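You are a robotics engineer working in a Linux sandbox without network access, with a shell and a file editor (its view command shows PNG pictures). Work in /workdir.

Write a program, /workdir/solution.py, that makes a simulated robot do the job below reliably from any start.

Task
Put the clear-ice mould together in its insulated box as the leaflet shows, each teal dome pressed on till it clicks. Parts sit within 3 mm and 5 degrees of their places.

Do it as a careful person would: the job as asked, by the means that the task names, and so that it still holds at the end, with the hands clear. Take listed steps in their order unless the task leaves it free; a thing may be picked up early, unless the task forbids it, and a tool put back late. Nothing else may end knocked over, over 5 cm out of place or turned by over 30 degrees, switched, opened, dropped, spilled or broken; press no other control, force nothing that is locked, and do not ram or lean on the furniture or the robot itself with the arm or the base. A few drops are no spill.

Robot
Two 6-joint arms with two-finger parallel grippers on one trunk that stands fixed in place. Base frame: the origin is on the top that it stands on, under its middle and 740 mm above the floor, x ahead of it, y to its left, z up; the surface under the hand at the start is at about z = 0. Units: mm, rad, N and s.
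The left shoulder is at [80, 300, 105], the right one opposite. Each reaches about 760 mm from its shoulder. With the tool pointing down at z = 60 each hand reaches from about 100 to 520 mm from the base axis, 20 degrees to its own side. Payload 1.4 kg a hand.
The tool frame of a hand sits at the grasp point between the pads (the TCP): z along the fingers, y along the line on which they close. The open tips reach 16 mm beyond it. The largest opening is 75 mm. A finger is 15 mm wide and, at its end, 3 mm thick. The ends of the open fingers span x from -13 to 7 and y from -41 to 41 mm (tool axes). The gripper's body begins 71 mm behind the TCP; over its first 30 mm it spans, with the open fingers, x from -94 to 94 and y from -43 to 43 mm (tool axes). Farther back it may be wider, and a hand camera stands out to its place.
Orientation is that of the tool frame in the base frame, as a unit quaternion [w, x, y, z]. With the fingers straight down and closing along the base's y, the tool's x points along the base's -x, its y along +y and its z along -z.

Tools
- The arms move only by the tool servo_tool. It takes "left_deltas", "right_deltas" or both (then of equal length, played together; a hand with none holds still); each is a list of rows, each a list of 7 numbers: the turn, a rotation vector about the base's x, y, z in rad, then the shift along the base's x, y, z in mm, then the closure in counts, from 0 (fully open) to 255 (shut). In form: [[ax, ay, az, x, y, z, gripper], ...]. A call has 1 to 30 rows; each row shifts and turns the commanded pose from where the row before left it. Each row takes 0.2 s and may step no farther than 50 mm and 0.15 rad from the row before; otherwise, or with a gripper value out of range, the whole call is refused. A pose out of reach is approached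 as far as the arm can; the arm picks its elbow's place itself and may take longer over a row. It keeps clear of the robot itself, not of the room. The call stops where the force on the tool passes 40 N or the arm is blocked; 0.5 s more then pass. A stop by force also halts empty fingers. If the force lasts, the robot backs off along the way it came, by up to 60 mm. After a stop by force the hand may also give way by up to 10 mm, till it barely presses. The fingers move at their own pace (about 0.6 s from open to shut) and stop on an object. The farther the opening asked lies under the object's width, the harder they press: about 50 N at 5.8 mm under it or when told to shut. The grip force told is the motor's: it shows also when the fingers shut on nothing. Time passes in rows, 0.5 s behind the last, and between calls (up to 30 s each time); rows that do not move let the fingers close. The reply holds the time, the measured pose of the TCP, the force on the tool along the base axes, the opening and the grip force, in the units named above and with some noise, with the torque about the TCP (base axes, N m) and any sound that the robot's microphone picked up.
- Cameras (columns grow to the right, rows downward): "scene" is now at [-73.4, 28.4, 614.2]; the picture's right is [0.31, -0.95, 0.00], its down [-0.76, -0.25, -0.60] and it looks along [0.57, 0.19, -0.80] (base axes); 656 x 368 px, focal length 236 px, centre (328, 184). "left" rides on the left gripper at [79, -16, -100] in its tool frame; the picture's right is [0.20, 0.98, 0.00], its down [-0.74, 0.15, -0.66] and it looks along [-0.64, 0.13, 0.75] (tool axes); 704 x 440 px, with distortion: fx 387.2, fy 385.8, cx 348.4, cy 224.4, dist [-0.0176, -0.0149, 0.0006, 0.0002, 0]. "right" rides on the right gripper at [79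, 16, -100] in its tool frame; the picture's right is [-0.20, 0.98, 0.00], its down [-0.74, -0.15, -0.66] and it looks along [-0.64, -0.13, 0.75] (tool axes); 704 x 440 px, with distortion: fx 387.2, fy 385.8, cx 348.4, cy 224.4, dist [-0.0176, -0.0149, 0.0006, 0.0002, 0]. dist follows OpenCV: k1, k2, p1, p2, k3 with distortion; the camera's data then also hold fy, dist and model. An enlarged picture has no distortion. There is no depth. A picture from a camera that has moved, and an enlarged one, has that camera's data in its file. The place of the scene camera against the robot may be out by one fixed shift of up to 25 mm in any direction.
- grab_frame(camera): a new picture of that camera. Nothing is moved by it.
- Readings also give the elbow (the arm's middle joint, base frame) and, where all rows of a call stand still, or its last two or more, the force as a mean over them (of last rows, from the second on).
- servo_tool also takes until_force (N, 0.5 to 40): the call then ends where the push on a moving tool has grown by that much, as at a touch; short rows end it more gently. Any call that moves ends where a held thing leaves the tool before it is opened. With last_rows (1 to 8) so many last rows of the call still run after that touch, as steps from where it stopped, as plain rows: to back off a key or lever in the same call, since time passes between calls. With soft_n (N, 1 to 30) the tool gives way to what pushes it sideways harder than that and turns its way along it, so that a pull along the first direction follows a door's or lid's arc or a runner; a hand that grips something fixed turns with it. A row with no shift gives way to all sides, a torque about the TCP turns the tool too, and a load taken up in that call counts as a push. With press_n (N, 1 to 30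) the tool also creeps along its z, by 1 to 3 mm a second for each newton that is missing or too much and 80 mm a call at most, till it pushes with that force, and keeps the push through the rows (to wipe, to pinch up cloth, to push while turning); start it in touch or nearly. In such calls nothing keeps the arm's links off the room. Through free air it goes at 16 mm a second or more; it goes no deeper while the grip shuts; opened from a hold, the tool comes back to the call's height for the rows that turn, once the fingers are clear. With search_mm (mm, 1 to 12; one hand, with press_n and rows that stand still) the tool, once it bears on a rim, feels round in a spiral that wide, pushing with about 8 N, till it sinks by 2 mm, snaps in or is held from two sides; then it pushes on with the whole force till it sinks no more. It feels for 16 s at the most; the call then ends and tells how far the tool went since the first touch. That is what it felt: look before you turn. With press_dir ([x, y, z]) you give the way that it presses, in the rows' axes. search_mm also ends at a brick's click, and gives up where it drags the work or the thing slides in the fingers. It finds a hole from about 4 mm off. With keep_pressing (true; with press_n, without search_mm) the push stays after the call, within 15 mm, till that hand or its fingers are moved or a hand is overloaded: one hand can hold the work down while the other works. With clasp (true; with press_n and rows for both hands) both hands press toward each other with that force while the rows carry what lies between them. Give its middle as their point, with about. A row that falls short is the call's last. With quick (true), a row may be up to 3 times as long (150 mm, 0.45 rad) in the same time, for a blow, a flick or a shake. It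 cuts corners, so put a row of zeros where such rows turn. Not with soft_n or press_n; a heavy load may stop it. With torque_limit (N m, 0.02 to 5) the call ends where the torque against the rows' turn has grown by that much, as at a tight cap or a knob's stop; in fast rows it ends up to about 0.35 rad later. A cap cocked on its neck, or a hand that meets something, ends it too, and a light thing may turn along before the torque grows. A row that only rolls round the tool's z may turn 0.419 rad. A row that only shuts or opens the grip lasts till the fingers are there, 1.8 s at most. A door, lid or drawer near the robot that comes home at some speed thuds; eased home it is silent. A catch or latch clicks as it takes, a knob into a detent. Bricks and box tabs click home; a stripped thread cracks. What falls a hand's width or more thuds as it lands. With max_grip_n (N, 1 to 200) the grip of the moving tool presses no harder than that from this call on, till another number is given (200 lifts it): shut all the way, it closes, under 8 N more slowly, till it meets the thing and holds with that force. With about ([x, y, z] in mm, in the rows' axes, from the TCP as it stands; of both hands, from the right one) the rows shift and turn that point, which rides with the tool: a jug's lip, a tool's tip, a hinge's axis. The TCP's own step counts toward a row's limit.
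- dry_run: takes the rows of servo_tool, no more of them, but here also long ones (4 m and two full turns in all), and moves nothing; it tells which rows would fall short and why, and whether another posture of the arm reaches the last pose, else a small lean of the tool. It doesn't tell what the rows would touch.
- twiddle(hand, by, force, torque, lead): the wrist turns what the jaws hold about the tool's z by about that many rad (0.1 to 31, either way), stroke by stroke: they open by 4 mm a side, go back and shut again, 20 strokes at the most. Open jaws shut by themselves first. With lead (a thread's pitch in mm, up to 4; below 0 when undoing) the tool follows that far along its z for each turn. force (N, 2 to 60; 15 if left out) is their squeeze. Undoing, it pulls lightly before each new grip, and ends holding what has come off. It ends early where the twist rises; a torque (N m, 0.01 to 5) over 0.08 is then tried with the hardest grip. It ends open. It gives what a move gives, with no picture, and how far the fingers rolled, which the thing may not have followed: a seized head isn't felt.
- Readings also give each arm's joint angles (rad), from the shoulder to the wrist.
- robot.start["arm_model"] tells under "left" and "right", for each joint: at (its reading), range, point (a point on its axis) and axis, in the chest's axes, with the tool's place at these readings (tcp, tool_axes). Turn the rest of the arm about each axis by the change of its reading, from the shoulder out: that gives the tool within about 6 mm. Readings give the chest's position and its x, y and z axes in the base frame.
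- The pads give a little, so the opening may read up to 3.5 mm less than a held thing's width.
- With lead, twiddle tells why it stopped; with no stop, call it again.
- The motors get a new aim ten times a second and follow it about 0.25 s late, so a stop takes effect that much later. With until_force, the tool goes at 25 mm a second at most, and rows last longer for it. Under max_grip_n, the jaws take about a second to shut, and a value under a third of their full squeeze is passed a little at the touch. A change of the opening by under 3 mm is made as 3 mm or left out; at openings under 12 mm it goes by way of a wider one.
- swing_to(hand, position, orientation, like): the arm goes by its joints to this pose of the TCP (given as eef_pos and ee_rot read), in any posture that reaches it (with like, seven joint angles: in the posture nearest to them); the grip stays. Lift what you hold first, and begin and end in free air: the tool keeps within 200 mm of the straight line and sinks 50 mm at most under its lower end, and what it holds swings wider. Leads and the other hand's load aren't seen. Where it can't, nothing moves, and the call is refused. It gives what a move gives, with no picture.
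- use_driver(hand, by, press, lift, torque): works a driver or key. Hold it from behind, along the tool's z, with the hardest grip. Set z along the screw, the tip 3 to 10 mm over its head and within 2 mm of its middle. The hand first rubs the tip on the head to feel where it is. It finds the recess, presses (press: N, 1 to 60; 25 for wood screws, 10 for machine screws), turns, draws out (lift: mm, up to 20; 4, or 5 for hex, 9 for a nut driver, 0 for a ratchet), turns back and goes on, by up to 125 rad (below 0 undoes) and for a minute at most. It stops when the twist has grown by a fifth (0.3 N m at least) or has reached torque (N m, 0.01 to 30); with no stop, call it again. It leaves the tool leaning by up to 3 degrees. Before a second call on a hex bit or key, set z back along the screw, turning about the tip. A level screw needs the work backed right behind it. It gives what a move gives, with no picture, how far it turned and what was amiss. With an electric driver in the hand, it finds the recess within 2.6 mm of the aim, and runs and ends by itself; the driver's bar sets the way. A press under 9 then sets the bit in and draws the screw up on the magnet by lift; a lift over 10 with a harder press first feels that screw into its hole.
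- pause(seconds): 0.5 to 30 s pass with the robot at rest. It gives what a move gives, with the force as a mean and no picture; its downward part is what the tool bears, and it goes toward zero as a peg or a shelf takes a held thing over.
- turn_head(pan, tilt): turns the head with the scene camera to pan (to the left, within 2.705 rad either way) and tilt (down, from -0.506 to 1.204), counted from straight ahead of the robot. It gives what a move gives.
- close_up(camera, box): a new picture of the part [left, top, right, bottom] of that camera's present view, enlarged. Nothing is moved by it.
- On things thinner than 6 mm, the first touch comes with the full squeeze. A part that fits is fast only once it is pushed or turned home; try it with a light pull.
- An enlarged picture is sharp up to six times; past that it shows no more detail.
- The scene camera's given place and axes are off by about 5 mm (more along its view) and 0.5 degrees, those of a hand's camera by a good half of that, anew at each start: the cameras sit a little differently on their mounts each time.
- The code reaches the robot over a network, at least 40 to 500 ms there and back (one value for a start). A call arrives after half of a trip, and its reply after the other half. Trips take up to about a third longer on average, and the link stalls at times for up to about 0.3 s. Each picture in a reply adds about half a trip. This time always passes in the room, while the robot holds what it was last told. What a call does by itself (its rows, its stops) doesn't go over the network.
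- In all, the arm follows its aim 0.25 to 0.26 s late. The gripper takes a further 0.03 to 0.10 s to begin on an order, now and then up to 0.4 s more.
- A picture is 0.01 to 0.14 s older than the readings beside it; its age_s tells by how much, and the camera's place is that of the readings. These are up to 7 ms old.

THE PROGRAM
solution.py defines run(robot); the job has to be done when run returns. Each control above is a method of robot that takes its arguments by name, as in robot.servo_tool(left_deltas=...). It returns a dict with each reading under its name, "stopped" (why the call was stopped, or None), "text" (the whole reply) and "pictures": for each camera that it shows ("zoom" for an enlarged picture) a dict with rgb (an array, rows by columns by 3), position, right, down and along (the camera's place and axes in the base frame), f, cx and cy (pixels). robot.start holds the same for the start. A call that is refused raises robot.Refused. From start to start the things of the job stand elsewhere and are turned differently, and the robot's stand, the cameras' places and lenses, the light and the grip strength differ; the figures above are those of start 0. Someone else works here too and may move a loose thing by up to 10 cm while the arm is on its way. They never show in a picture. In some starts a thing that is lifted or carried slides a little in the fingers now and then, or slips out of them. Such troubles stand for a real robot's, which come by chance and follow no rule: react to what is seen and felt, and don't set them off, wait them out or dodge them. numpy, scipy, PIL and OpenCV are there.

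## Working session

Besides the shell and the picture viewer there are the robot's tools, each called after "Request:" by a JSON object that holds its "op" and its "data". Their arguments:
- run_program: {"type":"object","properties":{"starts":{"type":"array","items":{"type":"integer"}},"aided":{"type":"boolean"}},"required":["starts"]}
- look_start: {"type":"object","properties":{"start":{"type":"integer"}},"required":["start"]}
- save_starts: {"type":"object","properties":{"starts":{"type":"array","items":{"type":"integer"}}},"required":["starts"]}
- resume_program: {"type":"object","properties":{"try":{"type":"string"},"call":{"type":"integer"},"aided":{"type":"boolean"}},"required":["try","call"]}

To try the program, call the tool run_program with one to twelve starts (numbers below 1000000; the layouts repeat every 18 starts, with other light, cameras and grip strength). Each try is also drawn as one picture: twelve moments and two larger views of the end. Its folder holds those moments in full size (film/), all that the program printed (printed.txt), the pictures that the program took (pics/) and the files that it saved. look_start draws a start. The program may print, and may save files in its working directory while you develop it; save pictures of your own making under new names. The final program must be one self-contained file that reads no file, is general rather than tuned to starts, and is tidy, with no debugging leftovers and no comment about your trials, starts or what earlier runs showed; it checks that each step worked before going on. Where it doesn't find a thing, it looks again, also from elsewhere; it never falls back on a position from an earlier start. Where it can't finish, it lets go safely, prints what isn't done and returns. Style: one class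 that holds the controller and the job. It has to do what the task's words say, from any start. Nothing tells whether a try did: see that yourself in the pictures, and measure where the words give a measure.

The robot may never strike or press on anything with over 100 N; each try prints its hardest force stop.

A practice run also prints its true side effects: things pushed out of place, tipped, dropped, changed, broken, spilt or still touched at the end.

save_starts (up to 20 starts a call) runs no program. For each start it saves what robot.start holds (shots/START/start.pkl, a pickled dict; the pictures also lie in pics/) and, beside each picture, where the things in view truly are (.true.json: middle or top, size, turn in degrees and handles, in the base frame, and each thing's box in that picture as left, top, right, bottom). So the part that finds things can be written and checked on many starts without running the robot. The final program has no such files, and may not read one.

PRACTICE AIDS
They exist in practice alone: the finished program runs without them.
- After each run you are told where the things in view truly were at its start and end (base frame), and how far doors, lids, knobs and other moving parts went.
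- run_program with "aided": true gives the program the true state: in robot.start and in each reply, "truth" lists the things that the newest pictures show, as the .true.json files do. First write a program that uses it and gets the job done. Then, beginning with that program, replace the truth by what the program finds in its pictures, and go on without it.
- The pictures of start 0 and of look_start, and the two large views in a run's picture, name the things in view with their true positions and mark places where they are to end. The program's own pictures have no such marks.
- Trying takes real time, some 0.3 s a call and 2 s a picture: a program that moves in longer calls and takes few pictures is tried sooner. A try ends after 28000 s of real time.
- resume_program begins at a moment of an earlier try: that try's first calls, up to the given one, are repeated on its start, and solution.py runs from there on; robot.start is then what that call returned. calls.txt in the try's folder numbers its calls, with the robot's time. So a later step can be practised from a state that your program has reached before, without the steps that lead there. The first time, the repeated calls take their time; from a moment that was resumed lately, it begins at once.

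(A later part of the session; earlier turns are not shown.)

```bash
cd /workdir; cat src/e_job.py
```

```text
# ---------------------------------------------------------------- the controller and the job

# An arm's errors in the filter, and how large they may be.
OFFSET, PLAY, BACKLASH, SAG, BASE, TOOL, DRIFT, MOUNT = (slice(6 * i, 6 * i + 6) for i in range(8))
ARM_DOUBT = np.r_[[.015] * 3, .055, .035, .035, [.0012] * 6, [.0015] * 6, 0, .005, .005, .02, .02, 0, [.01] * 3, [6] * 3, [.02] * 3, [3] * 3,
                  [.002] * 3, [.5] * 3, [.004] * 3, 1.7, 1.7, 3]
PICTURE_DOUBT = np.array([.0004, .0004, .0006, .08, .08, .2])
GRIP_DOUBT = np.array([.012, .03, .008, 1.2, .3, 1.2])
SLIDE_DOUBT = np.array([.004, .05, .003, 2, .1, 2])
UNSEATED_DOUBT = np.array([.04, .04, .02, 4, 4, 4])
NUDGE_DOUBT = np.array([0, 0, .002, .4, .4, 0])
DEAD_BAND = np.array([.0018, .0015, .002, .0018, .002, .0025])
LIFTS = [(0, 0), (.15, 0), (.3, 0), (.5, 0), (.75, 0), (0, .3), (.2, .25), (.4, .4), (0, .6), (.7, .5)]
PARKS = np.array([(1.05, -.35, .25, -.25, 0, 0), (.1, .3, -.3, -.2, 0, 0), (1.8, .3, -.3, -.2, 0, 0)])
SPOTS = [(420, 300), (260, 0), (260, 500), (420, 620), (540, 0), (420, -300), (200, -200)]      # where the hands look for things
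ARM_BASES = [(*shoulder(hand)[:2], 0, *size) for hand in SIDE for size in ((38, 102, 3, 65), (0, 0, 63, 150))]
GUARD = 8                   # by about so much the robot keeps its hands off those bases
PRESS = 32                  # the hardest push on a dome
DETOUR = 4                  # the cost of putting a part down on the way
MOVES = 30                  # the most that are tried in all


def level(T):
    """The frame at a pose's origin that has the base's axes, as seen from that pose."""
    return pose(T[:3, :3].T)


def on_table(body, across, turn):
    slanted = np.sin(lean(body.T)) > .3
    return np.array([.002 + .35 * turn * slanted] * 2 + [turn * (slanted or not body.kind.round), across, across, .3 + slanted])


class MouldBuilder:
    def __init__(self, robot):
        self.robot, self.bodies, self.arms, self.cleared, self.setbacks, self.clicks = robot, [], {}, [], [], 0
        self.x, self.P = np.zeros(0), np.zeros((0, 0))
        self.scene = self.allot([.01] * 3 + [13] * 3)
        self.box = self.holder = None
        self.overviews, self.known, self.clutter = {}, [], np.full((1, 1, 1), 1e3)
        for hand in SIDE:
            limits = (np.array(robot.start['arm_model'][hand]['range'])[[0, 1, 3, 4, 5, 6]].T - JOINT_ZERO) * JOINT_SIGN[hand]
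            self.arms[hand] = Record(errors=self.allot(ARM_DOUBT), low=limits.min(0), high=limits.max(0), q=None, command=None,
                                     aim=None, opening=75, gap=75, load=None, parked=None, anchored=False)
            self.arms[hand].low[2] = -1.22
            self.x[self.arms[hand].errors][BACKLASH] = -.002 * np.array([1, 0, 0, .5, 1, .7])
        self.read(robot.start)

    # ------------------------------------------------------------ the filter

    def allot(self, doubt):
        n = len(self.x)
        self.x, self.P = np.r_[self.x, np.zeros(len(doubt))], np.pad(self.P, (0, len(doubt)))
        self.P[n:, n:] = np.diag(np.square(doubt))
        return slice(n, len(self.x))

    def add_body(self, kind):
        self.bodies.append(Record(kind=kind, T=None, hand=None, seat=None, index=self.allot(np.ones(6))))
        return self.bodies[-1]

    def riders(self, body):
        return [body] + [rider for other in self.bodies if other.seat and other.seat.on is body for rider in self.riders(other)]

    def loosen(self, body, doubt, frame=np.eye(4)):
        """Adds to the doubt about a body's pose. What rides on it moves with it."""
        root = np.zeros((len(self.x), 6))
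        for rider in self.riders(body):
            root[rider.index] = adjoint(inv(rider.T) @ body.T @ frame) * doubt
        self.P += root @ root.T

    def reset(self, body, T, doubt, frame=np.eye(4)):
        body.T, self.P[body.index], self.P[:, body.index] = T, 0, 0
        self.loosen(body, doubt, frame)

    def attach(self, part, seat):
        """Takes a part to lie in a seat, within its play."""
        part.T, part.seat = self.seat_pose(seat), seat
        carried = adjoint(inv(part.T) @ seat.on.T)
        self.P[part.index] = carried @ self.P[seat.on.index]
        self.P[:, part.index] = self.P[:, seat.on.index] @ carried.T
        self.loosen(part, part.kind.play)

    def unsettle(self):
        """After a touch, the box may have been nudged and its parts shifted within their play."""
        self.loosen(self.box, NUDGE_DOUBT)
        for part in self.riders(self.box)[1:]:
            self.attach(part, part.seat)

    def read(self, reply):
        """Takes in the readings. What an arm's model does not explain is forgotten as the arm moves on.
        After a stop, the robot commands both arms from about where they stand."""
        halted = reply.get('stopped') or 'out of reach' in reply.get('text', '')
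        for hand, arm in self.arms.items():
            q = (np.array(reply[hand + '_joint angles'])[[0, 1, 3, 4, 5, 6]] - JOINT_ZERO) * JOINT_SIGN[hand]
            T, points, axes = forward(hand, q)
            J = np.cross(axes, T[:3, 3] - points)
            q += np.linalg.solve(J @ J.T + 200 ** 2 * np.eye(6), J @ (reply[hand + '_eef_pos'] - T[:3, 3]))
            step = np.zeros(6) if arm.q is None else q - arm.q
            keep = np.ones(len(ARM_DOUBT))
            keep[PLAY] = np.exp(-np.maximum(np.abs(step) - .0008, 0) / .003)
            keep[DRIFT] = np.exp(-max(norm(step) - .003, 0) / .6)
            F, k = np.diag(keep), arm.errors
            F[PLAY, BACKLASH] = np.diag((1 - keep[PLAY]) * np.sign(step))
            self.x[k], self.P[k] = F @ self.x[k], F @ self.P[k]
            self.P[:, k] = self.P[:, k] @ F.T
            self.P[k, k] += np.diag((1 - keep ** 2) * ARM_DOUBT ** 2)
            arm.q, arm.gap, arm.force = q, reply[hand + '_finger_gap'], np.array(reply[hand + '_contact_force'])
            if halted or arm.command is None:
                arm.command, arm.aim, arm.anchored = forward(hand, q)[0], q, False
        return not halted

    def tool_model(self, hand, q):
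        """Where the tool truly is at these readings."""
        e = self.x[self.arms[hand].errors]
        T = forward(hand, q + e[OFFSET] + e[PLAY] + e[SAG] * gravity_load(*forward(hand, q)))[0]
        return shift(shoulder(hand)) @ twist(e[BASE]) @ shift(-shoulder(hand)) @ T @ twist(e[TOOL] + e[DRIFT])

    def postures(self, hand, T):
        """The readings at which the tool truly has these poses."""
        aim = T
        for _ in range(4):
            aim = T @ inv(self.tool_model(hand, inverse(hand, aim))) @ aim
        return inverse(hand, aim)

    def tool(self, hand):
        return self.tool_model(hand, self.arms[hand].q)

    def where(self, body):
        return self.tool(body.hand) @ body.T if body.hand else body.T

    def tool_slopes(self, hand):
        """The tool's twist for a change in each of the filter's numbers."""
        arm, J = self.arms[hand], np.zeros((6, len(self.x)))
        T, points, axes = forward(hand, arm.q)
        own = J[:, arm.errors]
        own[:, OFFSET] = own[:, PLAY] = np.r_[axes.T, np.cross(points, axes).T]
        own[:, SAG] = own[:, OFFSET] * gravity_load(T, points, axes)
        own[:, BASE] = adjoint(shift(shoulder(hand)))
        own[:, TOOL] = own[:, DRIFT] = adjoint(self.tool(hand))
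        return J

    def camera(self, pic):
        """The camera's true pose, and its twist for a change in each of the filter's numbers."""
        if pic.camera == 'scene':
            e, J = self.x[self.scene], np.zeros((6, len(self.x)))
            T = shift(e[3:]) @ pic.told @ pose(rot(e[:3]))
            J[:, self.scene] = np.c_[adjoint(T)[:, :3], np.eye(6)[:, 3:]]
            return T, J
        k, J = self.arms[pic.camera].errors, self.tool_slopes(pic.camera)
        T = self.tool(pic.camera) @ camera_mount(pic.camera) @ twist(self.x[k][MOUNT])
        J[:, k][:, MOUNT] = adjoint(T)
        return T, J

    def arm_solids(self, camera):
        """What hides things from a camera of the arms, in the base frame."""
        solids = []
        for hand, arm in self.arms.items():
            solids += moved(self.tool(hand), gripper_solids(arm.gap))
            if hand != camera:
                solids += moved(self.tool(hand), [block((30, 110), (-40, 40), (-135, -88)), block((-85, 0), (-40, 40), (-200, -100))])
                centres = link_spheres(forward(hand, arm.q)[1])
                solids += [hull(np.concatenate([c + corners(*[(-32, 32)] * 3) for c in centres[[i, j]]])) for i, j in ((0, 3), (3, 7), (7, 8))]
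        return solids

    def cover(self, pic, body):
        """The solids that may hide a body, in the base frame."""
        solids = [s for other in self.bodies if other is not body and other.T is not None
                  and norm(self.where(other)[:3, 3] - self.where(body)[:3, 3]) < 300
                  for s in moved(self.where(other), other.kind.form.solids)]
        if body.kind.foot and not body.hand and body.seat is None:
            solids += moved(body.T, [block((-130, 130), (-90, 90), (-6, 14.5))])
        return solids + self.arm_solids(pic.camera)

    def fit(self, pic, body, form=None):
        """Fits a body to a picture, and leaves the filter as it is."""
        camera, J = self.camera(pic)
        T = self.where(body)
        H = adjoint(inv(T)) @ ((self.tool_slopes(body.hand) if body.hand else 0) - J)
        if body.index:
            H[:, body.index] += np.eye(6)
        noise = adjoint(inv(T) @ pose(camera[:3, :3], T[:3, 3])) * PICTURE_DOUBT
        cover = moved(inv(camera), self.cover(pic, body)) if body.index else []
        fit = fit_outline(pic, form or body.kind.form, inv(camera) @ T, H @ self.P @ H.T + noise @ noise.T, cover)
        if fit.share:
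            fit.gain = self.P @ H.T @ inv(fit.root).T
            fit.T = T @ twist(fit.gain[body.index] @ fit.u) if body.index else T
        return fit

    def take_in(self, fit, trust=1.):
        """With little trust the estimate follows the fit, but keeps enough doubt for a finer search."""
        self.x += fit.gain @ fit.u
        self.P -= fit.gain @ (np.eye(6) - inv(np.eye(6) + trust * fit.information)) @ fit.gain.T
        for body in self.bodies:
            if body.T is not None:
                body.T = body.T @ twist(self.x[body.index])
            self.x[body.index] = 0

    def track(self, pic, body, least=.52):
        """Takes in what a picture shows of a body, and tells whether it was seen. If much of its outline is missing,
        it may have slid or been pushed, so it is tried farther off; what is settled is moved only on strong evidence."""
        fit = self.fit(pic, body)
        if body.index and fit.share < .75 and fit.points > 25:
            before = self.P.copy()
            if body.hand:
                self.loosen(body, 3 * SLIDE_DOUBT, inv(body.T) @ shift(PAD))
            elif body.seat:
                self.loosen(body, UNSEATED_DOUBT)
            else:
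                self.loosen(body, on_table(body, *body.kind.sought) / 2, level(body.T))
            wide = self.fit(pic, body)
            settled = body.seat or body is self.box
            if wide.share > max(.65, fit.share + .15) and wide.hits - fit.hits > (45 if settled else .2 * fit.hits):
                fit = wide
            else:
                self.P = before
        if fit.share >= least:
            self.take_in(fit)
        return fit.share >= least

    # ------------------------------------------------------------ looking

    def shoot(self, camera):
        """A new picture. The wait lets the arm come to rest, as a picture is older than its readings."""
        time.sleep(.15)
        return picture(camera, self.robot.grab_frame(camera=camera)['pictures'][camera])

    def enlarge(self, pic, *bodies, margin=15):
        """A new picture of the part of a camera's view that holds these bodies."""
        points = np.concatenate([apply(inv(self.camera(pic)[0]) @ self.where(b), extent(b.kind, margin)) for b in bodies])
        uv = np.clip(project(pic, points), 0, pic.size)
        half = pic.size / 2 * np.clip((np.ptp(uv, axis=0) / pic.size).max(), 1 / 6, 1)
        middle = np.clip((uv.min(0) + uv.max(0)) / 2, half, pic.size - half)
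        reply = self.robot.close_up(camera=pic.camera, box=[int(v) for v in np.r_[middle - half, middle + half]])
        return picture(pic.camera, reply['pictures']['zoom'])

    def look(self, camera, *bodies, least=.52):
        """Tracks the bodies in one new picture, and tells whether any of the first was seen, and whether the last was."""
        pic = self.enlarge(self.overviews['start'], *bodies) if camera == 'scene' else self.shoot(camera)
        seen = [self.track(pic, body, .4 if body.hand else least) for body in bodies]
        return np.array([any(seen[:-1]), seen[-1]])

    def calibrate_camera(self, pic):
        self.track(pic, Record(kind=Record(form=finger_shape(75)), T=np.eye(4), hand=pic.camera, index=None), least=.4)

    def calibrate_arm(self, hand):
        """Finds an arm's errors from two views of the box. A view that does not fit well is left out."""
        views = 0
        for roll in (-.7, .7, 0, -1.2, 1.2):
            if views < 2 and self.view(hand, apply(self.box.T, (0, 0, 60)), 330, roll):
                pic = self.shoot(hand)
                self.calibrate_camera(pic)
                before = self.x.copy(), self.P.copy(), self.box.T
                for trust in (1e-4, 1e-3, 0):
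                    fit = self.fit(pic, self.box, BOX.whole)
                    if fit.share:
                        self.take_in(fit, trust)
                if fit.share > .68 and self.track(pic, self.box):
                    views += 1
                else:
                    self.x, self.P, self.box.T = before

    def loose(self, kind):
        return [b for b in self.bodies if b.kind is kind and b.seat is None and b.T is not None and not b.hand]

    def missing(self, kind):
        return kind.count - sum(b.kind is kind and b.T is not None for b in self.bodies)

    def forget(self, *kinds):
        for kind in kinds:
            for body in self.loose(kind):
                body.T = None

    def guesses(self, pic, kind):
        if kind is not LONG:
            return blobs(pic, self.camera(pic)[0], kind, 7)
        shorts = [b.T for b in self.loose(SHORT)]
        if len(shorts) < 2:
            return []
        way = shorts[1][:3, 3] - shorts[0][:3, 3]
        self.holder = pose(spin(Z, np.arctan2(way[1], way[0])), shorts[0][:3, 3] + way / 2)
        away = np.sign(self.holder[:3, 1] @ (self.holder[:3, 3] - self.box.T[:3, 3]))
        return [self.holder @ shift(row * away * 36.2 * Y) for row in (1, 2, -1, -2)]

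    def suppose(self, body, T):
        body.T = T
        self.reset(body, T, on_table(body, *body.kind.sought), level(T) @ shift(body.kind.middle * (T[:3, 2] - Z)))
        self.loosen(body, np.r_[0, 0, 0, body.kind.groove, 0, 0])

    def best_fit(self, pic, body, poses):
< truncated lines 291-574 >
...    self.grip(hand, 0, max_grip_n=kind.squeeze)
        if not kind.width - 3.8 < arm.gap < kind.width + 2:
            self.grip(hand, opening)
            self.glide(hand, backed(self.tool(hand), 70, kind.foot))
            return False
        if kind.holes or kind.round and not self.in_box(part.T):
            self.cleared += [apply(part.T, (x, 0, 0)) * (1, 1, 0) for x in kind.holes or [0]]
        T = shift(PAD) @ pose(spin(Y, rotvec(miss)[1]), miss[:3, 3] * (1, 0, 1)) @ shift(-PAD) @ inv(hold)
        part.hand, arm.load = hand, part
        self.reset(part, T, GRIP_DOUBT, inv(T) @ shift(PAD))
        return True

    def lift(self, hand):
        start = self.tool(hand)
        self.glide(hand, backed(start, 18, True), 6)
        self.glide(hand, backed(start, 70, self.arms[hand].load.kind.foot))

    def seat_pose(self, seat):
        """A seat's pose. Round parts stand upright in theirs."""
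        T = seat.on.T @ seat.T
        return T if seat.on is self.box else pose(self.box.T[:3, :3], T[:3, 3])

    def marks(self, seat):
        """What a seat is sighted by: the box and the parts that carry the seat."""
        if seat.on is self.box:
            return [self.box] + [b for b in self.bodies if b.kind is LONG and b.seat and b.seat is not seat]
        return self.marks(seat.on.seat)[:1] + self.marks(seat.on.seat)[1:] * (seat.on.kind is not DECK) + [seat.on]

    def put(self, hand, part, seat, turn):
        """Brings the held part over its seat, lines it up by sight and lowers it. Tells whether it went home."""
        kind, (gate, drop) = part.kind, seat.route[0]

        def aim(T, height=0):
            return self.tool_model(hand, raised(hand, self.postures(hand, self.seat_pose(seat) @ T @ turn @ inv(part.T)), height))

        if not self.travel(hand, self.postures(hand, backed(aim(gate, drop), 20))):
            return False
        clicks = self.clicks
        for _ in range(3):
            self.loosen(part, SLIDE_DOUBT, inv(part.T) @ shift(PAD))
            seen = np.full(2, not seat.final)
            for n in range(5):
                if not kind.round and n < 2:
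                    seen |= self.look('scene', self.box, part)
                seen |= self.look(hand, *self.marks(seat), part)
                if self.line_up(hand, aim(gate, drop), self.keys(part), kind.slack) and n:
                    break
            if seen.all() and self.lower(hand, part, seat.route, aim) or kind is DOME and self.clicks > clicks:
                return True
            self.glide(hand, aim(gate, drop + 8), 8)
            self.anchor(hand)
            self.unsettle()
        return False

    def keys(self, part):
        """The ends of a held part's foot, in the tool's frame."""
        return apply(part.T, np.outer((-1, 1), X) * part.kind.footprint[0])

    def lower(self, hand, part, route, aim):
        """Follows a part's route. It is sunk by the shoulder joint alone, which moves it straight down."""
        arm = self.arms[hand]
        for n, (T, drop) in enumerate(route):
            if n:
                self.glide(hand, aim(T, drop), 3)
            if n and drop:
                self.line_up(hand, aim(T, drop), self.keys(part), part.kind.slack, 4)
            for force in (0, 0, 4, 8, None):
                above = self.where(part)[2, 3] - (aim(T) @ part.T)[2, 3]
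                if above < (part.kind.fall - .5 if force else 1.5) or force is None:
                    break
                self.send(hand, raised(hand, arm.q, -np.linspace(0, above + 1, int(above / 3) + 2)[1:]), -force * Z)
            if above > part.kind.fall:
                return False
        return True

    def press(self, hand, clicks):
        """Presses a dome on, harder step by step, till one more click has been heard."""
        arm = self.arms[hand]
        start = arm.q
        for force in np.linspace(6, min(PRESS, hardest_press(hand, start)), 8):
            if self.clicks > clicks or not self.send(hand, [raised(hand, start, -8)], -force * Z):
                break
        self.send(hand, [arm.q], -4 * Z)
        return self.clicks > clicks

    def let_go(self, hand):
        """Takes the push off the held part, opens the fingers and draws back."""
        arm = self.arms[hand]
        part, arm.load = arm.load, None
        T, part.hand = self.where(part), None
        self.reset(part, T, np.r_[.03, .03, .01, 2, 2, 2.5])
        self.send(hand, [arm.q])
        self.grip(hand, part.kind.release)
        start = self.tool(hand)
        self.glide(hand, backed(start, 24, part.kind.foot), 8)
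        self.glide(hand, backed(start, 70, part.kind.foot))

    def in_place(self, part):
        off, (a, b, _) = inv(self.seat_pose(part.seat)) @ part.T, part.kind.footprint
        points = corners((-a, a), (-b, b), [part.kind.height / 2])
        return norm(apply(off, points) - points).max() < 3 and lean(off) < np.radians(5)

    def seated(self, part, seat, hand=None):
        """Tells by sight whether a part sits in its seat: with the hand that has put it there and from the head, and in
        doubt with each hand again. One that is not to be seen there has to be looked for."""
        self.attach(part, seat)
        last = None
        for cameras in ([hand, 'scene'] if hand else ['scene'], ['left'], ['right']):
            self.unsettle()
            seen = False
            for camera in cameras:
                if camera == 'scene':
                    self.park(*SIDE)
                if 'scene' in cameras or self.view(camera, part.T[:3, 3], 230):
                    seen |= self.look(camera, *self.marks(seat), part, least=.6)[-1]
            if seen and self.in_place(part):
                return True
            last = part.T if seen else last
        part.T = part.seat = None
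        if last is not None:
            self.reset(part, last, UNSEATED_DOUBT / 2)
        return False

    # ------------------------------------------------------------ planning

    def ratings(self, kind, T, obstacles, route=None):
        return np.array([self.rate(hand, kind, T, obstacles, route) for hand in SIDE])

    def transfer(self, part, seat, take, put):
        """The best hand and hold to bring a part to a seat, from the ratings of both places."""
        both, turns = take.min(1) + put.min(1), part.kind.turns
        h, g = np.unravel_index(both.argmin(), both.shape)
        first, second = turns[take[h, :, g].argmin()], turns[put[h, :, g].argmin()]
        return Record(part=part, seat=seat, hand=list(SIDE)[h], cost=both[h, g], hold=first @ part.kind.grips[g], turn=second @ inv(first))

    def resting_place(self, kind, T):
        return Record(on=self.box, T=inv(self.box.T) @ T, route=[(level(T) @ shift(2 * kind.foot * Z) @ inv(level(T)), 12), (np.eye(4), 0)], final=False)

    def detour(self, part, take, put):
        """The moves to places from which a part can go on to its seat: along its groove, or where the table is cleared."""
        kind, obstacles, places, moves = part.kind, self.obstacles(part), [], []
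        if kind is SHORT and not self.in_box(part.T):
            shares = (.4, 1, 2)[:1 if self.loose(SHORT)[1:] else 3]
            places = [[part.T @ shift((inv(part.T) @ self.holder)[0, 3] * share * X)] for share in shares]
        if kind.round:
            spots = [p for p in self.cleared if all(norm(b.T[:2, 3] - p[:2]) > 70 for b in self.bodies if b.T is not None)]
            same = np.eye(4) if self.in_box(part.T) else shift(part.T[:3, 3] * (-1, -1, 0)) @ part.T
            rests = [pair for a, b in kind.rests if lean(part.T) > .3 for pair in zip(lying(kind, a), cycle(lying(kind, b)))]
            places = [shift(p) @ np.array(rest) for p in spots for rest in rests + [[same]]]
        rate = cache(lambda key: self.ratings(kind, np.frombuffer(key).reshape(4, 4), obstacles))
        rated = [[rate(T.tobytes()) for T in poses] for poses in places]
        onward = np.min([put] + [r[0] + put.min() + DETOUR for poses, r in zip(places, rated) if lean(poses[-1]) < .3 < lean(poses[0])], 0)
        for poses, again in zip(places, rated):
            seat = self.resting_place(kind, poses[0])
            move = self.transfer(part, seat, take, again[0])
            move.cost += min(self.transfer(part, seat, again[-1], onward).cost, put.min() + 5 * DETOUR + lean(poses[-1])) + DETOUR
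            moves.append(move)
        return moves

    def plan(self, kind, seats):
        """Chooses the next move: the hardest seat first, and with it the part that leaves the best for the rest."""
        parts = self.loose(kind)
        stray = next((p for p in parts if self.in_box(p.T)), None)
        if stray:
            parts, seats = [stray], [min(seats, key=lambda s: norm((self.seat_pose(s) - stray.T)[:3, 3]))]
        poses = [self.seat_pose(s) for s in seats]
        take = [self.ratings(kind, p.T, self.obstacles(p)) for p in parts]
        put = [self.ratings(kind, T, self.obstacles(stray), kind.route) for T in poses]
        last = [self.ratings(kind, T, self.obstacles(stray, [(kind, o) for o in poses if o is not T]), kind.route).min() for T in poses]
        first = int(np.argmax(np.minimum(last, 50) + [1e-3 * b.min() for b in put]))
        moves = {(i, j): self.transfer(p, s, take[i], put[j]) for i, p in enumerate(parts) for j, s in enumerate(seats)}
        shares = [(order[first], first, sum(min(moves[i, j].cost, 12) * (1 + .2 * (j == first)) for j, i in enumerate(order) if i < len(parts)))
                  for order in permutations(range(max(len(parts), len(seats))), len(seats)) if order[first] < len(parts)]
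        ranked = [s[:2] for s in sorted(shares, key=lambda s: s[2])] + sorted(moves, key=lambda pair: moves[pair].cost)
        for i, j in dict.fromkeys(ranked):
            detours = self.detour(parts[i], take[i], put[j]) if moves[i, j].cost > DETOUR + 3 else []
            best = min([moves[i, j]] + detours, key=lambda move: move.cost)
            if np.isfinite(best.cost):
                return best
        raise RuntimeError(f'no hand can bring a {kind.name} to its place')

    # ------------------------------------------------------------ the job

    def carry(self, move):
        """Makes one move. A part that does not go in is put back, and a hold that failed is rated worse from then on."""
        hand, part, seat, kind = move.hand, move.part, move.seat, move.part.kind
        origin = part.T
        if not self.take_hold(hand, part, move.hold):
            self.setbacks.append((hand, origin @ move.hold))
            part.T = None
            if kind is LONG:
                self.forget(SHORT, LONG)
            elif kind.fallen:
                self.search(self.shoot(hand), kind)
            if self.in_box(origin) and seat.final:
                self.check(move)
            return
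        origin, clicks = self.where(part), self.clicks
        if kind.foot and not seat.final:
            self.glide(hand, shift((self.seat_pose(seat) - origin)[:3, 3] + 2 * Z) @ self.tool(hand), 6)
            return self.let_go(hand)
        self.lift(hand)
        home = self.put(hand, part, seat, move.turn)
        if not home:
            self.put(hand, part, self.resting_place(kind, origin), np.eye(4))
        clicked = home and kind is DOME and seat.final and self.press(hand, clicks)
        self.let_go(hand)
        if clicked:
            part.seat = seat
        elif seat.final and (home or self.in_box(origin)):
            self.check(move)
        elif kind.fallen:
            part.T = None
        if seat.final and not part.seat:
            self.setbacks.append((hand, self.seat_pose(seat) @ move.turn @ move.hold))

    def check(self, move):
        """Looks whether the part of a move sits in its seat. A dome that has not clicked still counts as loose."""
        if self.seated(move.part, move.seat, move.hand) and move.part.kind is DOME:
            move.part.seat = None

    def empty_seats(self):
        """The steps that are still to be done, in their order, each with its empty seats."""
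        steps = []
        for kind, carrier, places in STEPS:
            seats = [Record(on=b, T=T, route=kind.route, final=True) for b in self.bodies if b.kind is carrier and (b.seat or b is self.box)
                     for T in places if not any(p.seat and p.seat.on is b and np.allclose(p.seat.T, T) for p in self.bodies)]
            steps += [(kind, seats)] * bool(seats)
        return steps

    def survey(self):
        """Finds the box, calibrates both arms on it, and finds the parts."""
        for hand in SIDE:
            self.calibrate_camera(picture(hand, self.robot.start['pictures'][hand]))
        self.keep_overview('start', picture('scene', self.robot.start['pictures']['scene']))
        self.find(BOX)
        if self.missing(BOX):
            raise RuntimeError('the box was not found')
        self.box = self.loose(BOX)[0]
        self.calibrate_arm('right')
        self.calibrate_arm('left')
        self.find(SHORT, LONG, DECK, CUP, DOME, VENT, spots=())

    def inspect(self):
        """With the hands clear, checks that the vents, which lie loosely on top of it all, are still in their places."""
        for part in self.riders(self.box):
            if part.kind is VENT:
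                self.seated(part, part.seat)

    def next_move(self, kind, seats):
        """With the arms parked, finds the parts of a kind, chooses a move and sights its seat from the head."""
        kinds = [SHORT] * (kind is LONG) + [kind]
        self.find(*kinds, postures=1, spots=())
        if not self.loose(kind):
            self.forget(*kinds)
            self.find(*kinds)
        if not self.loose(kind):
            raise RuntimeError(f'a {kind.name} was not found')
        self.park(*SIDE)
        move = self.plan(kind, seats)
        self.unsettle()
        self.look('scene', *self.marks(move.seat))
        return move

    def assemble(self):
        for _ in range(MOVES):
            if not self.empty_seats():
                self.inspect()
            if not self.empty_seats():
                return
            move = self.next_move(*self.empty_seats()[0])
            try:
                self.carry(move)
            except InterruptedError:
                move.part.T = move.part.hand = self.arms[move.hand].load = None
                self.glide(move.hand, backed(self.tool(move.hand), 60, True))
                if move.seat.final:
                    self.check(move)
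        raise RuntimeError('too many moves have failed')

    def run(self):
        try:
            self.survey()
            self.assemble()
        except (RuntimeError, self.robot.Refused) as error:
            print(f'Stopped: {error}.')
        for kind, _, _ in STEPS:
            left = kind.count - sum(b.kind is kind and b.seat is not None for b in self.bodies)
            if left:
                print(f'Not in place: {left} x {kind.name}')
        self.park(*SIDE)


def run(robot):
    MouldBuilder(robot).run()
```

```bash
cd /workdir; sed -n 288,578p src/e_job.py
```

```text
        self.loosen(body, np.r_[0, 0, 0, body.kind.groove, 0, 0])

    def best_fit(self, pic, body, poses):
        """Tries a body in these poses, the likeliest first, and leaves it supposed near the one that fits best."""
        def attempt(T):
            self.suppose(body, T)
            return self.fit(pic, body)

        def merit(fit):
            return fit.hits * fit.share ** 2

        fits = [attempt(poses[0])]
        fits += [attempt(T) for T in poses[1:] if fits[0].share < body.kind.sure]
        for count in (4, 2, 1):
            fits = [attempt(fit.T) for fit in sorted(fits, key=merit)[-count:] if fit.share > .4]
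        return fits[0] if fits else None

    def taken(self, kind, T, without=None):
        """Tells whether this place is that of the box or of a known thing of this kind."""
        others = [b for b in self.bodies if b.T is not None and not b.hand and b is not without and (b.kind is kind or b.kind is BOX)]
        return any(outside(apply(inv(b.T) @ T, kind.middle * Z), *b.kind.footprint) < (22 if b.kind is SHORT else 8) for b in others)

    def search(self, pic, kind):
        """Looks in a picture for the things of a kind that are not known yet, standing or fallen over."""
        eye = self.camera(pic)[0][:3, 3]
        for T in self.guesses(pic, kind):
            if self.taken(kind, T) or not self.missing(kind):
                continue
            body = next((b for b in self.bodies if b.kind is kind and b.T is None), None) or self.add_body(kind)
            self.suppose(body, T)
            near, away = self.enlarge(pic, body, margin=25), (T[:3, 3] - eye) * (1, 1, 0) / eye[2]
            rests = [shift(away * (kind.middle - apply(rest, kind.middle * Z)[2])) @ T @ rest for angle in kind.fallen for rest in lying(kind, angle)]
            fit = self.best_fit(near, body, [T] + rests)
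            whole = len(trace(near, kind.form, inv(self.camera(near)[0]) @ body.T, []).uv)
            if fit and fit.share > kind.least and fit.hits > kind.least * whole / 2 and not self.taken(kind, fit.T, body):
                self.take_in(fit)
                self.known.append(hull(apply(body.T, extent(kind, kind.blur + 6))))
            else:
                body.T = None

    def find(self, *kinds, postures=len(PARKS), spots=SPOTS):
        """Looks for all things of these kinds: from the head, from the head with the arms elsewhere, then with the hands."""
        known = len(self.known)
        for posture in range(postures):
            if any(map(self.missing, kinds)):
                self.park(*SIDE, posture=posture)
                self.keep_overview(posture, self.shoot('scene'))
                for kind in filter(self.missing, kinds):
                    self.search(self.overviews[posture], kind)
        for x, y in spots:
            hand = 'left' if y > 0 else 'right'
            if any(map(self.missing, kinds)) and self.view(hand, (x, y, 0), 380):
                pic = self.shoot(hand)
                for kind in filter(self.missing, kinds):
                    self.search(pic, kind)
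        if len(self.known) > known:
            self.map_clutter()

    def keep_overview(self, name, pic):
        self.overviews[name], pic.arms = pic, self.arm_solids('scene')

    def map_clutter(self):
        """Maps what else lies on the table: whatever the overviews show that is neither table, arm nor part."""
        self.clutter = distance_field(carve([(pic, self.camera(pic)[0], pic.arms + self.known) for pic in self.overviews.values()]))

    def view(self, hand, point, distance, roll=0.):
        """Brings a hand's camera to look at a point."""
        mount = camera_mount(hand)
        R = tool_turn(np.arange(0, 2 * np.pi, .2)[:, None], np.radians(np.arange(-30, 30, 6))).reshape(-1, 3, 3)
        self.park(other_hand(hand))
        q = self.postures(hand, pose(R, point - R @ apply(mount, distance * unit((0, -.25, 1)))))
        cost = self.strain(hand, q) + 3 * self.crowding(hand, q, self.obstacles(), 75, 30).max(0) + (q[:, 5] - roll) ** 2 / 2
        return cost.min() < 6 and self.travel(hand, q[cost.argmin()], 75)

    # ------------------------------------------------------------ room to move

    def obstacles(self, without=None, more=()):
        """What stands on the table, as upright blocks."""
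        rows = [(0, 0, 0, 0, 0, 40, 700)]                                                       # the head's mast
        if self.box:
            rows.append((self.box.T[0, 3] + 220, self.box.T[1, 3], 0, 110, 150, 0, 300))       # the leaflet behind the box
        placed = [(b.kind, b.T) for b in self.bodies if b.T is not None and not b.hand and b is not without]
        for kind, T in placed + list(more):
            if kind.round and lean(T) > .3:
                rows.append((*apply(T, kind.middle * Z)[:2], 0, *kind.footprint, heights(kind, T).max()))
            else:
                rows += [(*apply(T, (x, y, 0))[:2], heading(T), a, b, r, T[2, 3] + top) for x, y, a, b, r, top in kind.bulk]
        return np.array(rows)

    def crowding(self, hand, q, obstacles, gap, wary=0., load=None):
        """How near these postures come to what is known, and to the clutter: 1 at a touch, and falling off with the clearance."""
        spheres = hand_spheres(hand, gap)
        if load:
            points = apply(load.T, extent(load.kind, 0))
            spheres = np.r_[spheres, np.c_[points, np.tile((2, 4), (len(points), 1))]]
        told, joints, _ = forward(hand, q)
        links, other = link_spheres(joints), other_hand(hand)
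        radius, soft = np.r_[spheres[:, 3:], np.tile((42, 15), (5, 1))].T
        true, told = (np.concatenate([apply(T, spheres[:, :3]), links[:, 4:]], 1) for T in (self.tool_model(hand, q), told))
        room, own = np.minimum(true[..., 2], clearance(true, obstacles)), clearance(told, ARM_BASES)
        clutter = ndimage.map_coordinates(self.clutter, np.moveaxis(true - VOXELS[0, 0, 0], -1, 0) / CELL, order=1, mode='nearest')
        clutter = np.minimum(clutter, own - GUARD)
        for centre in np.r_[link_spheres(forward(other, self.arms[other].q)[1]), apply(self.tool(other), [(0, 0, -30), (50, 0, -100), (-44, 0, -90)])]:
            own = np.minimum(own, norm(told - centre) - 75)
        for i in range(3):
            own[:, :-5] = np.minimum(own[:, :-5], norm(told[:, :-5] - links[:, i, None]) - 35)
        depth = np.array([np.maximum((radius - room) / (soft + wary), (radius - own) / (soft + wary + 8)),
                          (radius - clutter) / (soft + wary + 8)]).max(2)
        return np.exp(np.minimum(depth, 0)) + np.maximum(depth, 0)

    def margins(self, hand, q, bend):
        """How far the joints are from their limits, with the elbow kept bent by so much more."""
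        return np.minimum(q - self.arms[hand].low - np.eye(6)[2] * bend, self.arms[hand].high - q)

    def strain(self, hand, q):
        margin = self.margins(hand, q, .2)
        cost = np.exp(-margin / .12).sum(-1) * 3 + .3 * q[..., 4] ** 4 + .04 * q[..., 5] ** 2
        return np.where((margin > .045).all(-1) & (np.abs(q[..., 4]) < 1.25), cost, np.inf)

    def rate(self, hand, kind, T, obstacles, route=None):
        """The cost of each turn of a part at T and each hold on it: to take it there, or to bring it there by a route."""
        holds = (kind.turns[:, None] @ kind.grips).reshape(-1, 4, 4)
        tools, tight = T @ holds, route or self.in_box(T)
        if route:
            ready = shift(route[0][1] * Z) @ T @ route[0][0] @ holds
            stops = [T @ route[-1][0] @ holds if kind is CUP else tools, ready, backed(ready, 20)]
        else:
            stops = [tools] + [backed(tools, back, kind.foot) for back in (35, 70)]
        tilt = np.arccos(np.clip(-tools[:, 2, 2], -1, 1))
        cost = np.where((tilt < 1.15) & (np.abs(tools[:, 2, 1]) < .12), 0, np.inf)
        for stop in stops:
            i = np.flatnonzero(np.isfinite(cost))
            q = self.postures(hand, stop[i])
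            strain = self.strain(hand, q)
            if route is DOME.route and stop is tools:
                strain = np.maximum(strain, self.strain(hand, q + yielding(hand, q, -12 * Z))) + np.maximum(PRESS - hardest_press(hand, q), 0) / 4
            fine = np.isfinite(strain)
            crowding, clutter = self.crowding(hand, q[fine], obstacles, kind.release if tight else kind.opening)
            strain[fine] += np.where(crowding < 1, 3 * crowding, np.inf) + 4.5 * clutter
            cost[i] = np.maximum(cost[i], strain)
        for failed in (tool for h, tool in self.setbacks if h == hand):
            cost += (norm((tools - failed)[:, :3, 3]) < 30) * (1.5 + 2 * (norm((tools - failed)[:, :3, :3].reshape(-1, 9)) < .4))
        cost += tilt ** 2 / 2 + 2 * np.maximum(tilt - .55, 0)
        return cost.reshape(len(kind.turns), -1) + (apply(kind.grips, [PAD])[:, 0, 0] / 90) ** 2

    def in_box(self, T):
        return outside(apply(inv(self.box.T), T[:3, 3]), *BOX.footprint) < -8

    # ------------------------------------------------------------ moving

    def send(self, hand, path, force=0 * Z):
        """Leads the joints through a path. A moving joint's aim runs ahead of it by its friction, and further if it
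        has stalled; the others are relieved. With a force, the aims lie beyond by as much as the joints yield to it."""
        arm, rows = self.arms[hand], []
        last, lead, aim = arm.q, arm.aim - arm.q - DROOP, arm.q + DROOP
        for q in [*path, path[-1]]:
            way = np.sign(q - last) * (np.abs(q - last) > DEAD_BAND)
            friction = FRICTION + LOAD_FRICTION * np.abs(gravity_load(*forward(hand, q)))
            lead = np.where(way, way * (friction + .8 * np.clip(lead * way - friction, 0, .8 * friction)), lead)
            aim, last = np.where(way, q + DROOP + lead, aim), np.where(way, q, last)
            T = forward(hand, np.clip(aim + yielding(hand, q, force), arm.low + .012, arm.high - .012))[0]
            turn, step = rotvec(T @ inv(arm.command)), T[:3, 3] - arm.command[:3, 3]
            n = int(max(norm(turn) / .145, norm(step) / 48)) + 1
            turn, step = np.round(turn / n, 4), np.round(step / n, 1)       # as finely as the robot takes them
            rows += [[*turn.tolist(), *step.tolist()]] * n
            arm.command, arm.aim, arm.parked = pose(rot(n * turn) @ arm.command[:3, :3], arm.command[:3, 3] + n * step), aim, None
        return self.play(hand, rows)

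    def play(self, hand, rows, **options):
        """Plays rows of turns and shifts, and tells whether they all ran."""
        arm = self.arms[hand]
        rows = [row + [int(round(255 * (1 - arm.opening / 75)))] for row in rows]
        for i in range(0, len(rows), 30):
            reply = self.robot.servo_tool(**{hand + '_deltas': rows[i:i + 30]}, **options)
            self.clicks += 'snap' in reply['text'] or 'click' in reply['text']
            if not self.read(reply):
                break
        if arm.load and arm.gap < max(arm.load.kind.width - 6, 1.5):
            raise InterruptedError(f'the {arm.load.kind.name} has slipped out')
        return not reply['stopped']

    def glide(self, hand, goal, step=15.):
        """Moves the tool along a straight line. Where that is out of reach, the shoulder joint alone gives it the height."""
        arm, start = self.arms[hand], self.tool(hand)
        turn, way = rotvec(goal @ inv(start)), goal[:3, 3] - start[:3, 3]
        n = int(max(norm(way) / step, norm(turn) / step * 200, np.abs(self.postures(hand, goal) - arm.q).max() / .06)) + 1
        s = np.linspace(0, 1, n + 1)
        path = self.postures(hand, pose(rot(np.outer(s, turn)) @ start[:3, :3], start[:3, 3] + np.outer(s, way)))
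        fine = np.flatnonzero((self.margins(hand, path, .1) > .012).all(1) | (s == 0))
        near = fine[np.abs(s[:, None] - s[fine]).argmin(1)]
        self.send(hand, raised(hand, path[near], (s - s[near]) * way[2])[1:])

    def travel(self, hand, goal, opening=None):
        """Moves the arm by its joints, and tells whether it got there."""
        arm = self.arms[hand]
        for lifts in (LIFTS, LIFTS[3:]):
            self.anchor(hand)
            path = self.path(hand, goal, lifts, max(arm.gap, opening or 0))
            arm.opening = opening or arm.opening
            self.send(hand, path)
            if np.abs(arm.q - goal).max() < .08:
                self.anchor(hand)
                return True
        return False

    def path(self, hand, goal, lifts, gap):
        """The postures on the way to a goal, raised by as much as gives the arm room."""
        arm = self.arms[hand]
        s = np.linspace(0, 1, 61)[:, None]
        along, up = smooth((s - .12) / .76), smooth(np.minimum(s, 1 - s) / .3)
        obstacles, best = self.obstacles(), (np.inf, None)
        for lift in lifts:
            path = np.clip(arm.q + along * (goal - arm.q) - up * np.r_[0, lift, 0, 0, 0], arm.low + .02, arm.high - .02)
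            T = forward(hand, path)[0]
            pace = np.max([norm(np.diff(T[:, :3, 3], axis=0)) / 38, norm(np.diff(path, axis=0)) / .15,
                           norm(np.diff(T[:, :3, :3], axis=0).reshape(-1, 9)) / .17], 0) + 1e-6
            crowding = self.crowding(hand, path[1:], obstacles, gap, 20, arm.load).max(0)
            cost = pace @ (1 + 40 * crowding ** 2) + 1000 * np.maximum(crowding - .9, 0).sum() + 10 * np.maximum(110 - wrist_reach(hand, path), 0).sum()
            if cost < best[0]:
                best = cost, path, np.r_[0, pace.cumsum()]
        _, path, pace = best
        n = int(pace[-1]) + 4
        speed = np.minimum(np.minimum(np.arange(1, n + 1) / 2.5, np.arange(n, 0, -1) ** 1.5 / 8), 1)
        at = speed.cumsum() / speed.sum() * pace[-1]
        return np.stack([np.interp(at, pace, joint) for joint in path.T], 1)

    def park(self, *hands, posture=0):
        for hand in hands:
            if self.arms[hand].parked != posture and self.travel(hand, PARKS[posture] * (SIDE[hand], 1, 1, 1, 1, 1)):
                self.arms[hand].parked = posture

    def anchor(self, hand):
        """Makes the robot's command known, by giving it outright."""
        arm = self.arms[hand]
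        if not arm.anchored:
            aim = raised(hand, arm.q, 15)
            T = forward(hand, aim)[0]
            with suppress(self.robot.Refused):
                reply = self.robot.swing_to(hand=hand, position=T[:3, 3].tolist(),
                                            orientation=np.roll(Rotation.from_matrix(T[:3, :3]).as_quat(), 1).tolist())
                arm.command, arm.aim, arm.anchored = T, aim, True
                self.read(reply)

    def line_up(self, hand, goal, points, slack, tries=6):
        """Brings points that ride on the tool to where they are at the goal. The fine work is done by the wrist, and by
        the shoulder for the height, as the big joints move in jerks. Tells whether the points were there already."""
        arm = self.arms[hand]
        for n in range(tries):
            at = apply(self.tool(hand), points)
            miss = apply(goal, points) - at
            rise = miss[:, 2].mean() * (abs(miss[:, 2].mean()) > 2.2)
            if norm(miss[:, :2]).max() < slack and not rise:
                return n == 0
            if norm(miss[:, :2].mean(0)) > 4.5 and n < 2:
                self.glide(hand, goal, 4)
                continue
            _, pivots, axes = forward(hand, arm.q)
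            J = np.cross(axes[3:], at[:, None] - pivots[3:])[..., :2].transpose(0, 2, 1).reshape(-1, 3)
            wrist = np.linalg.solve(J.T @ J + 15 ** 2 * np.eye(3), J.T @ miss[:, :2].ravel())
            self.send(hand, [raised(hand, arm.q, .8 * rise) + np.r_[0, 0, 0, .9 * wrist]])
        return False

    def grip(self, hand, opening, **options):
        self.arms[hand].opening = opening
        self.play(hand, [[0.] * 6] * (7 if opening == 0 else 3), **options)

    # ------------------------------------------------------------ handling a part

    def take_hold(self, hand, part, hold):
        """Goes to a part by sight and closes the fingers on it. Tells whether they hold it."""
        kind, arm = part.kind, self.arms[hand]
        opening = kind.release if self.in_box(part.T) else kind.opening
        self.park(other_hand(hand))
        if not self.travel(hand, self.postures(hand, backed(part.T @ hold, 70, kind.foot)), opening):
            return False
        for back, least in ((28, .7 if lean(part.T) > .3 else .5), (0, .4)):
            self.loosen(part, on_table(part, 3, .06 if kind.round else .015), level(part.T))
            if not self.look(hand, part, least=least)[-1]:
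                self.glide(hand, backed(part.T @ hold, 70, kind.foot))
                return False
            if back == 0:
                self.line_up(hand, backed(part.T @ hold, 28, kind.foot), [PAD], 2.5)
            self.glide(hand, backed(part.T @ hold, back, kind.foot), 8)
        self.line_up(hand, part.T @ hold, [PAD] if kind.round else [PAD - 30 * X, PAD + 30 * X], .8, 4)
        miss = inv(self.tool(hand) @ shift(PAD)) @ part.T @ hold @ shift(PAD)
        if norm(miss[:3, 3]) < (5 if kind.round else 7):
            self.grip(hand, 0, max_grip_n=kind.squeeze)
        if not kind.width - 3.8 < arm.gap < kind.width + 2:
            self.grip(hand, opening)
            self.glide(hand, backed(self.tool(hand), 70, kind.foot))
            return False
```

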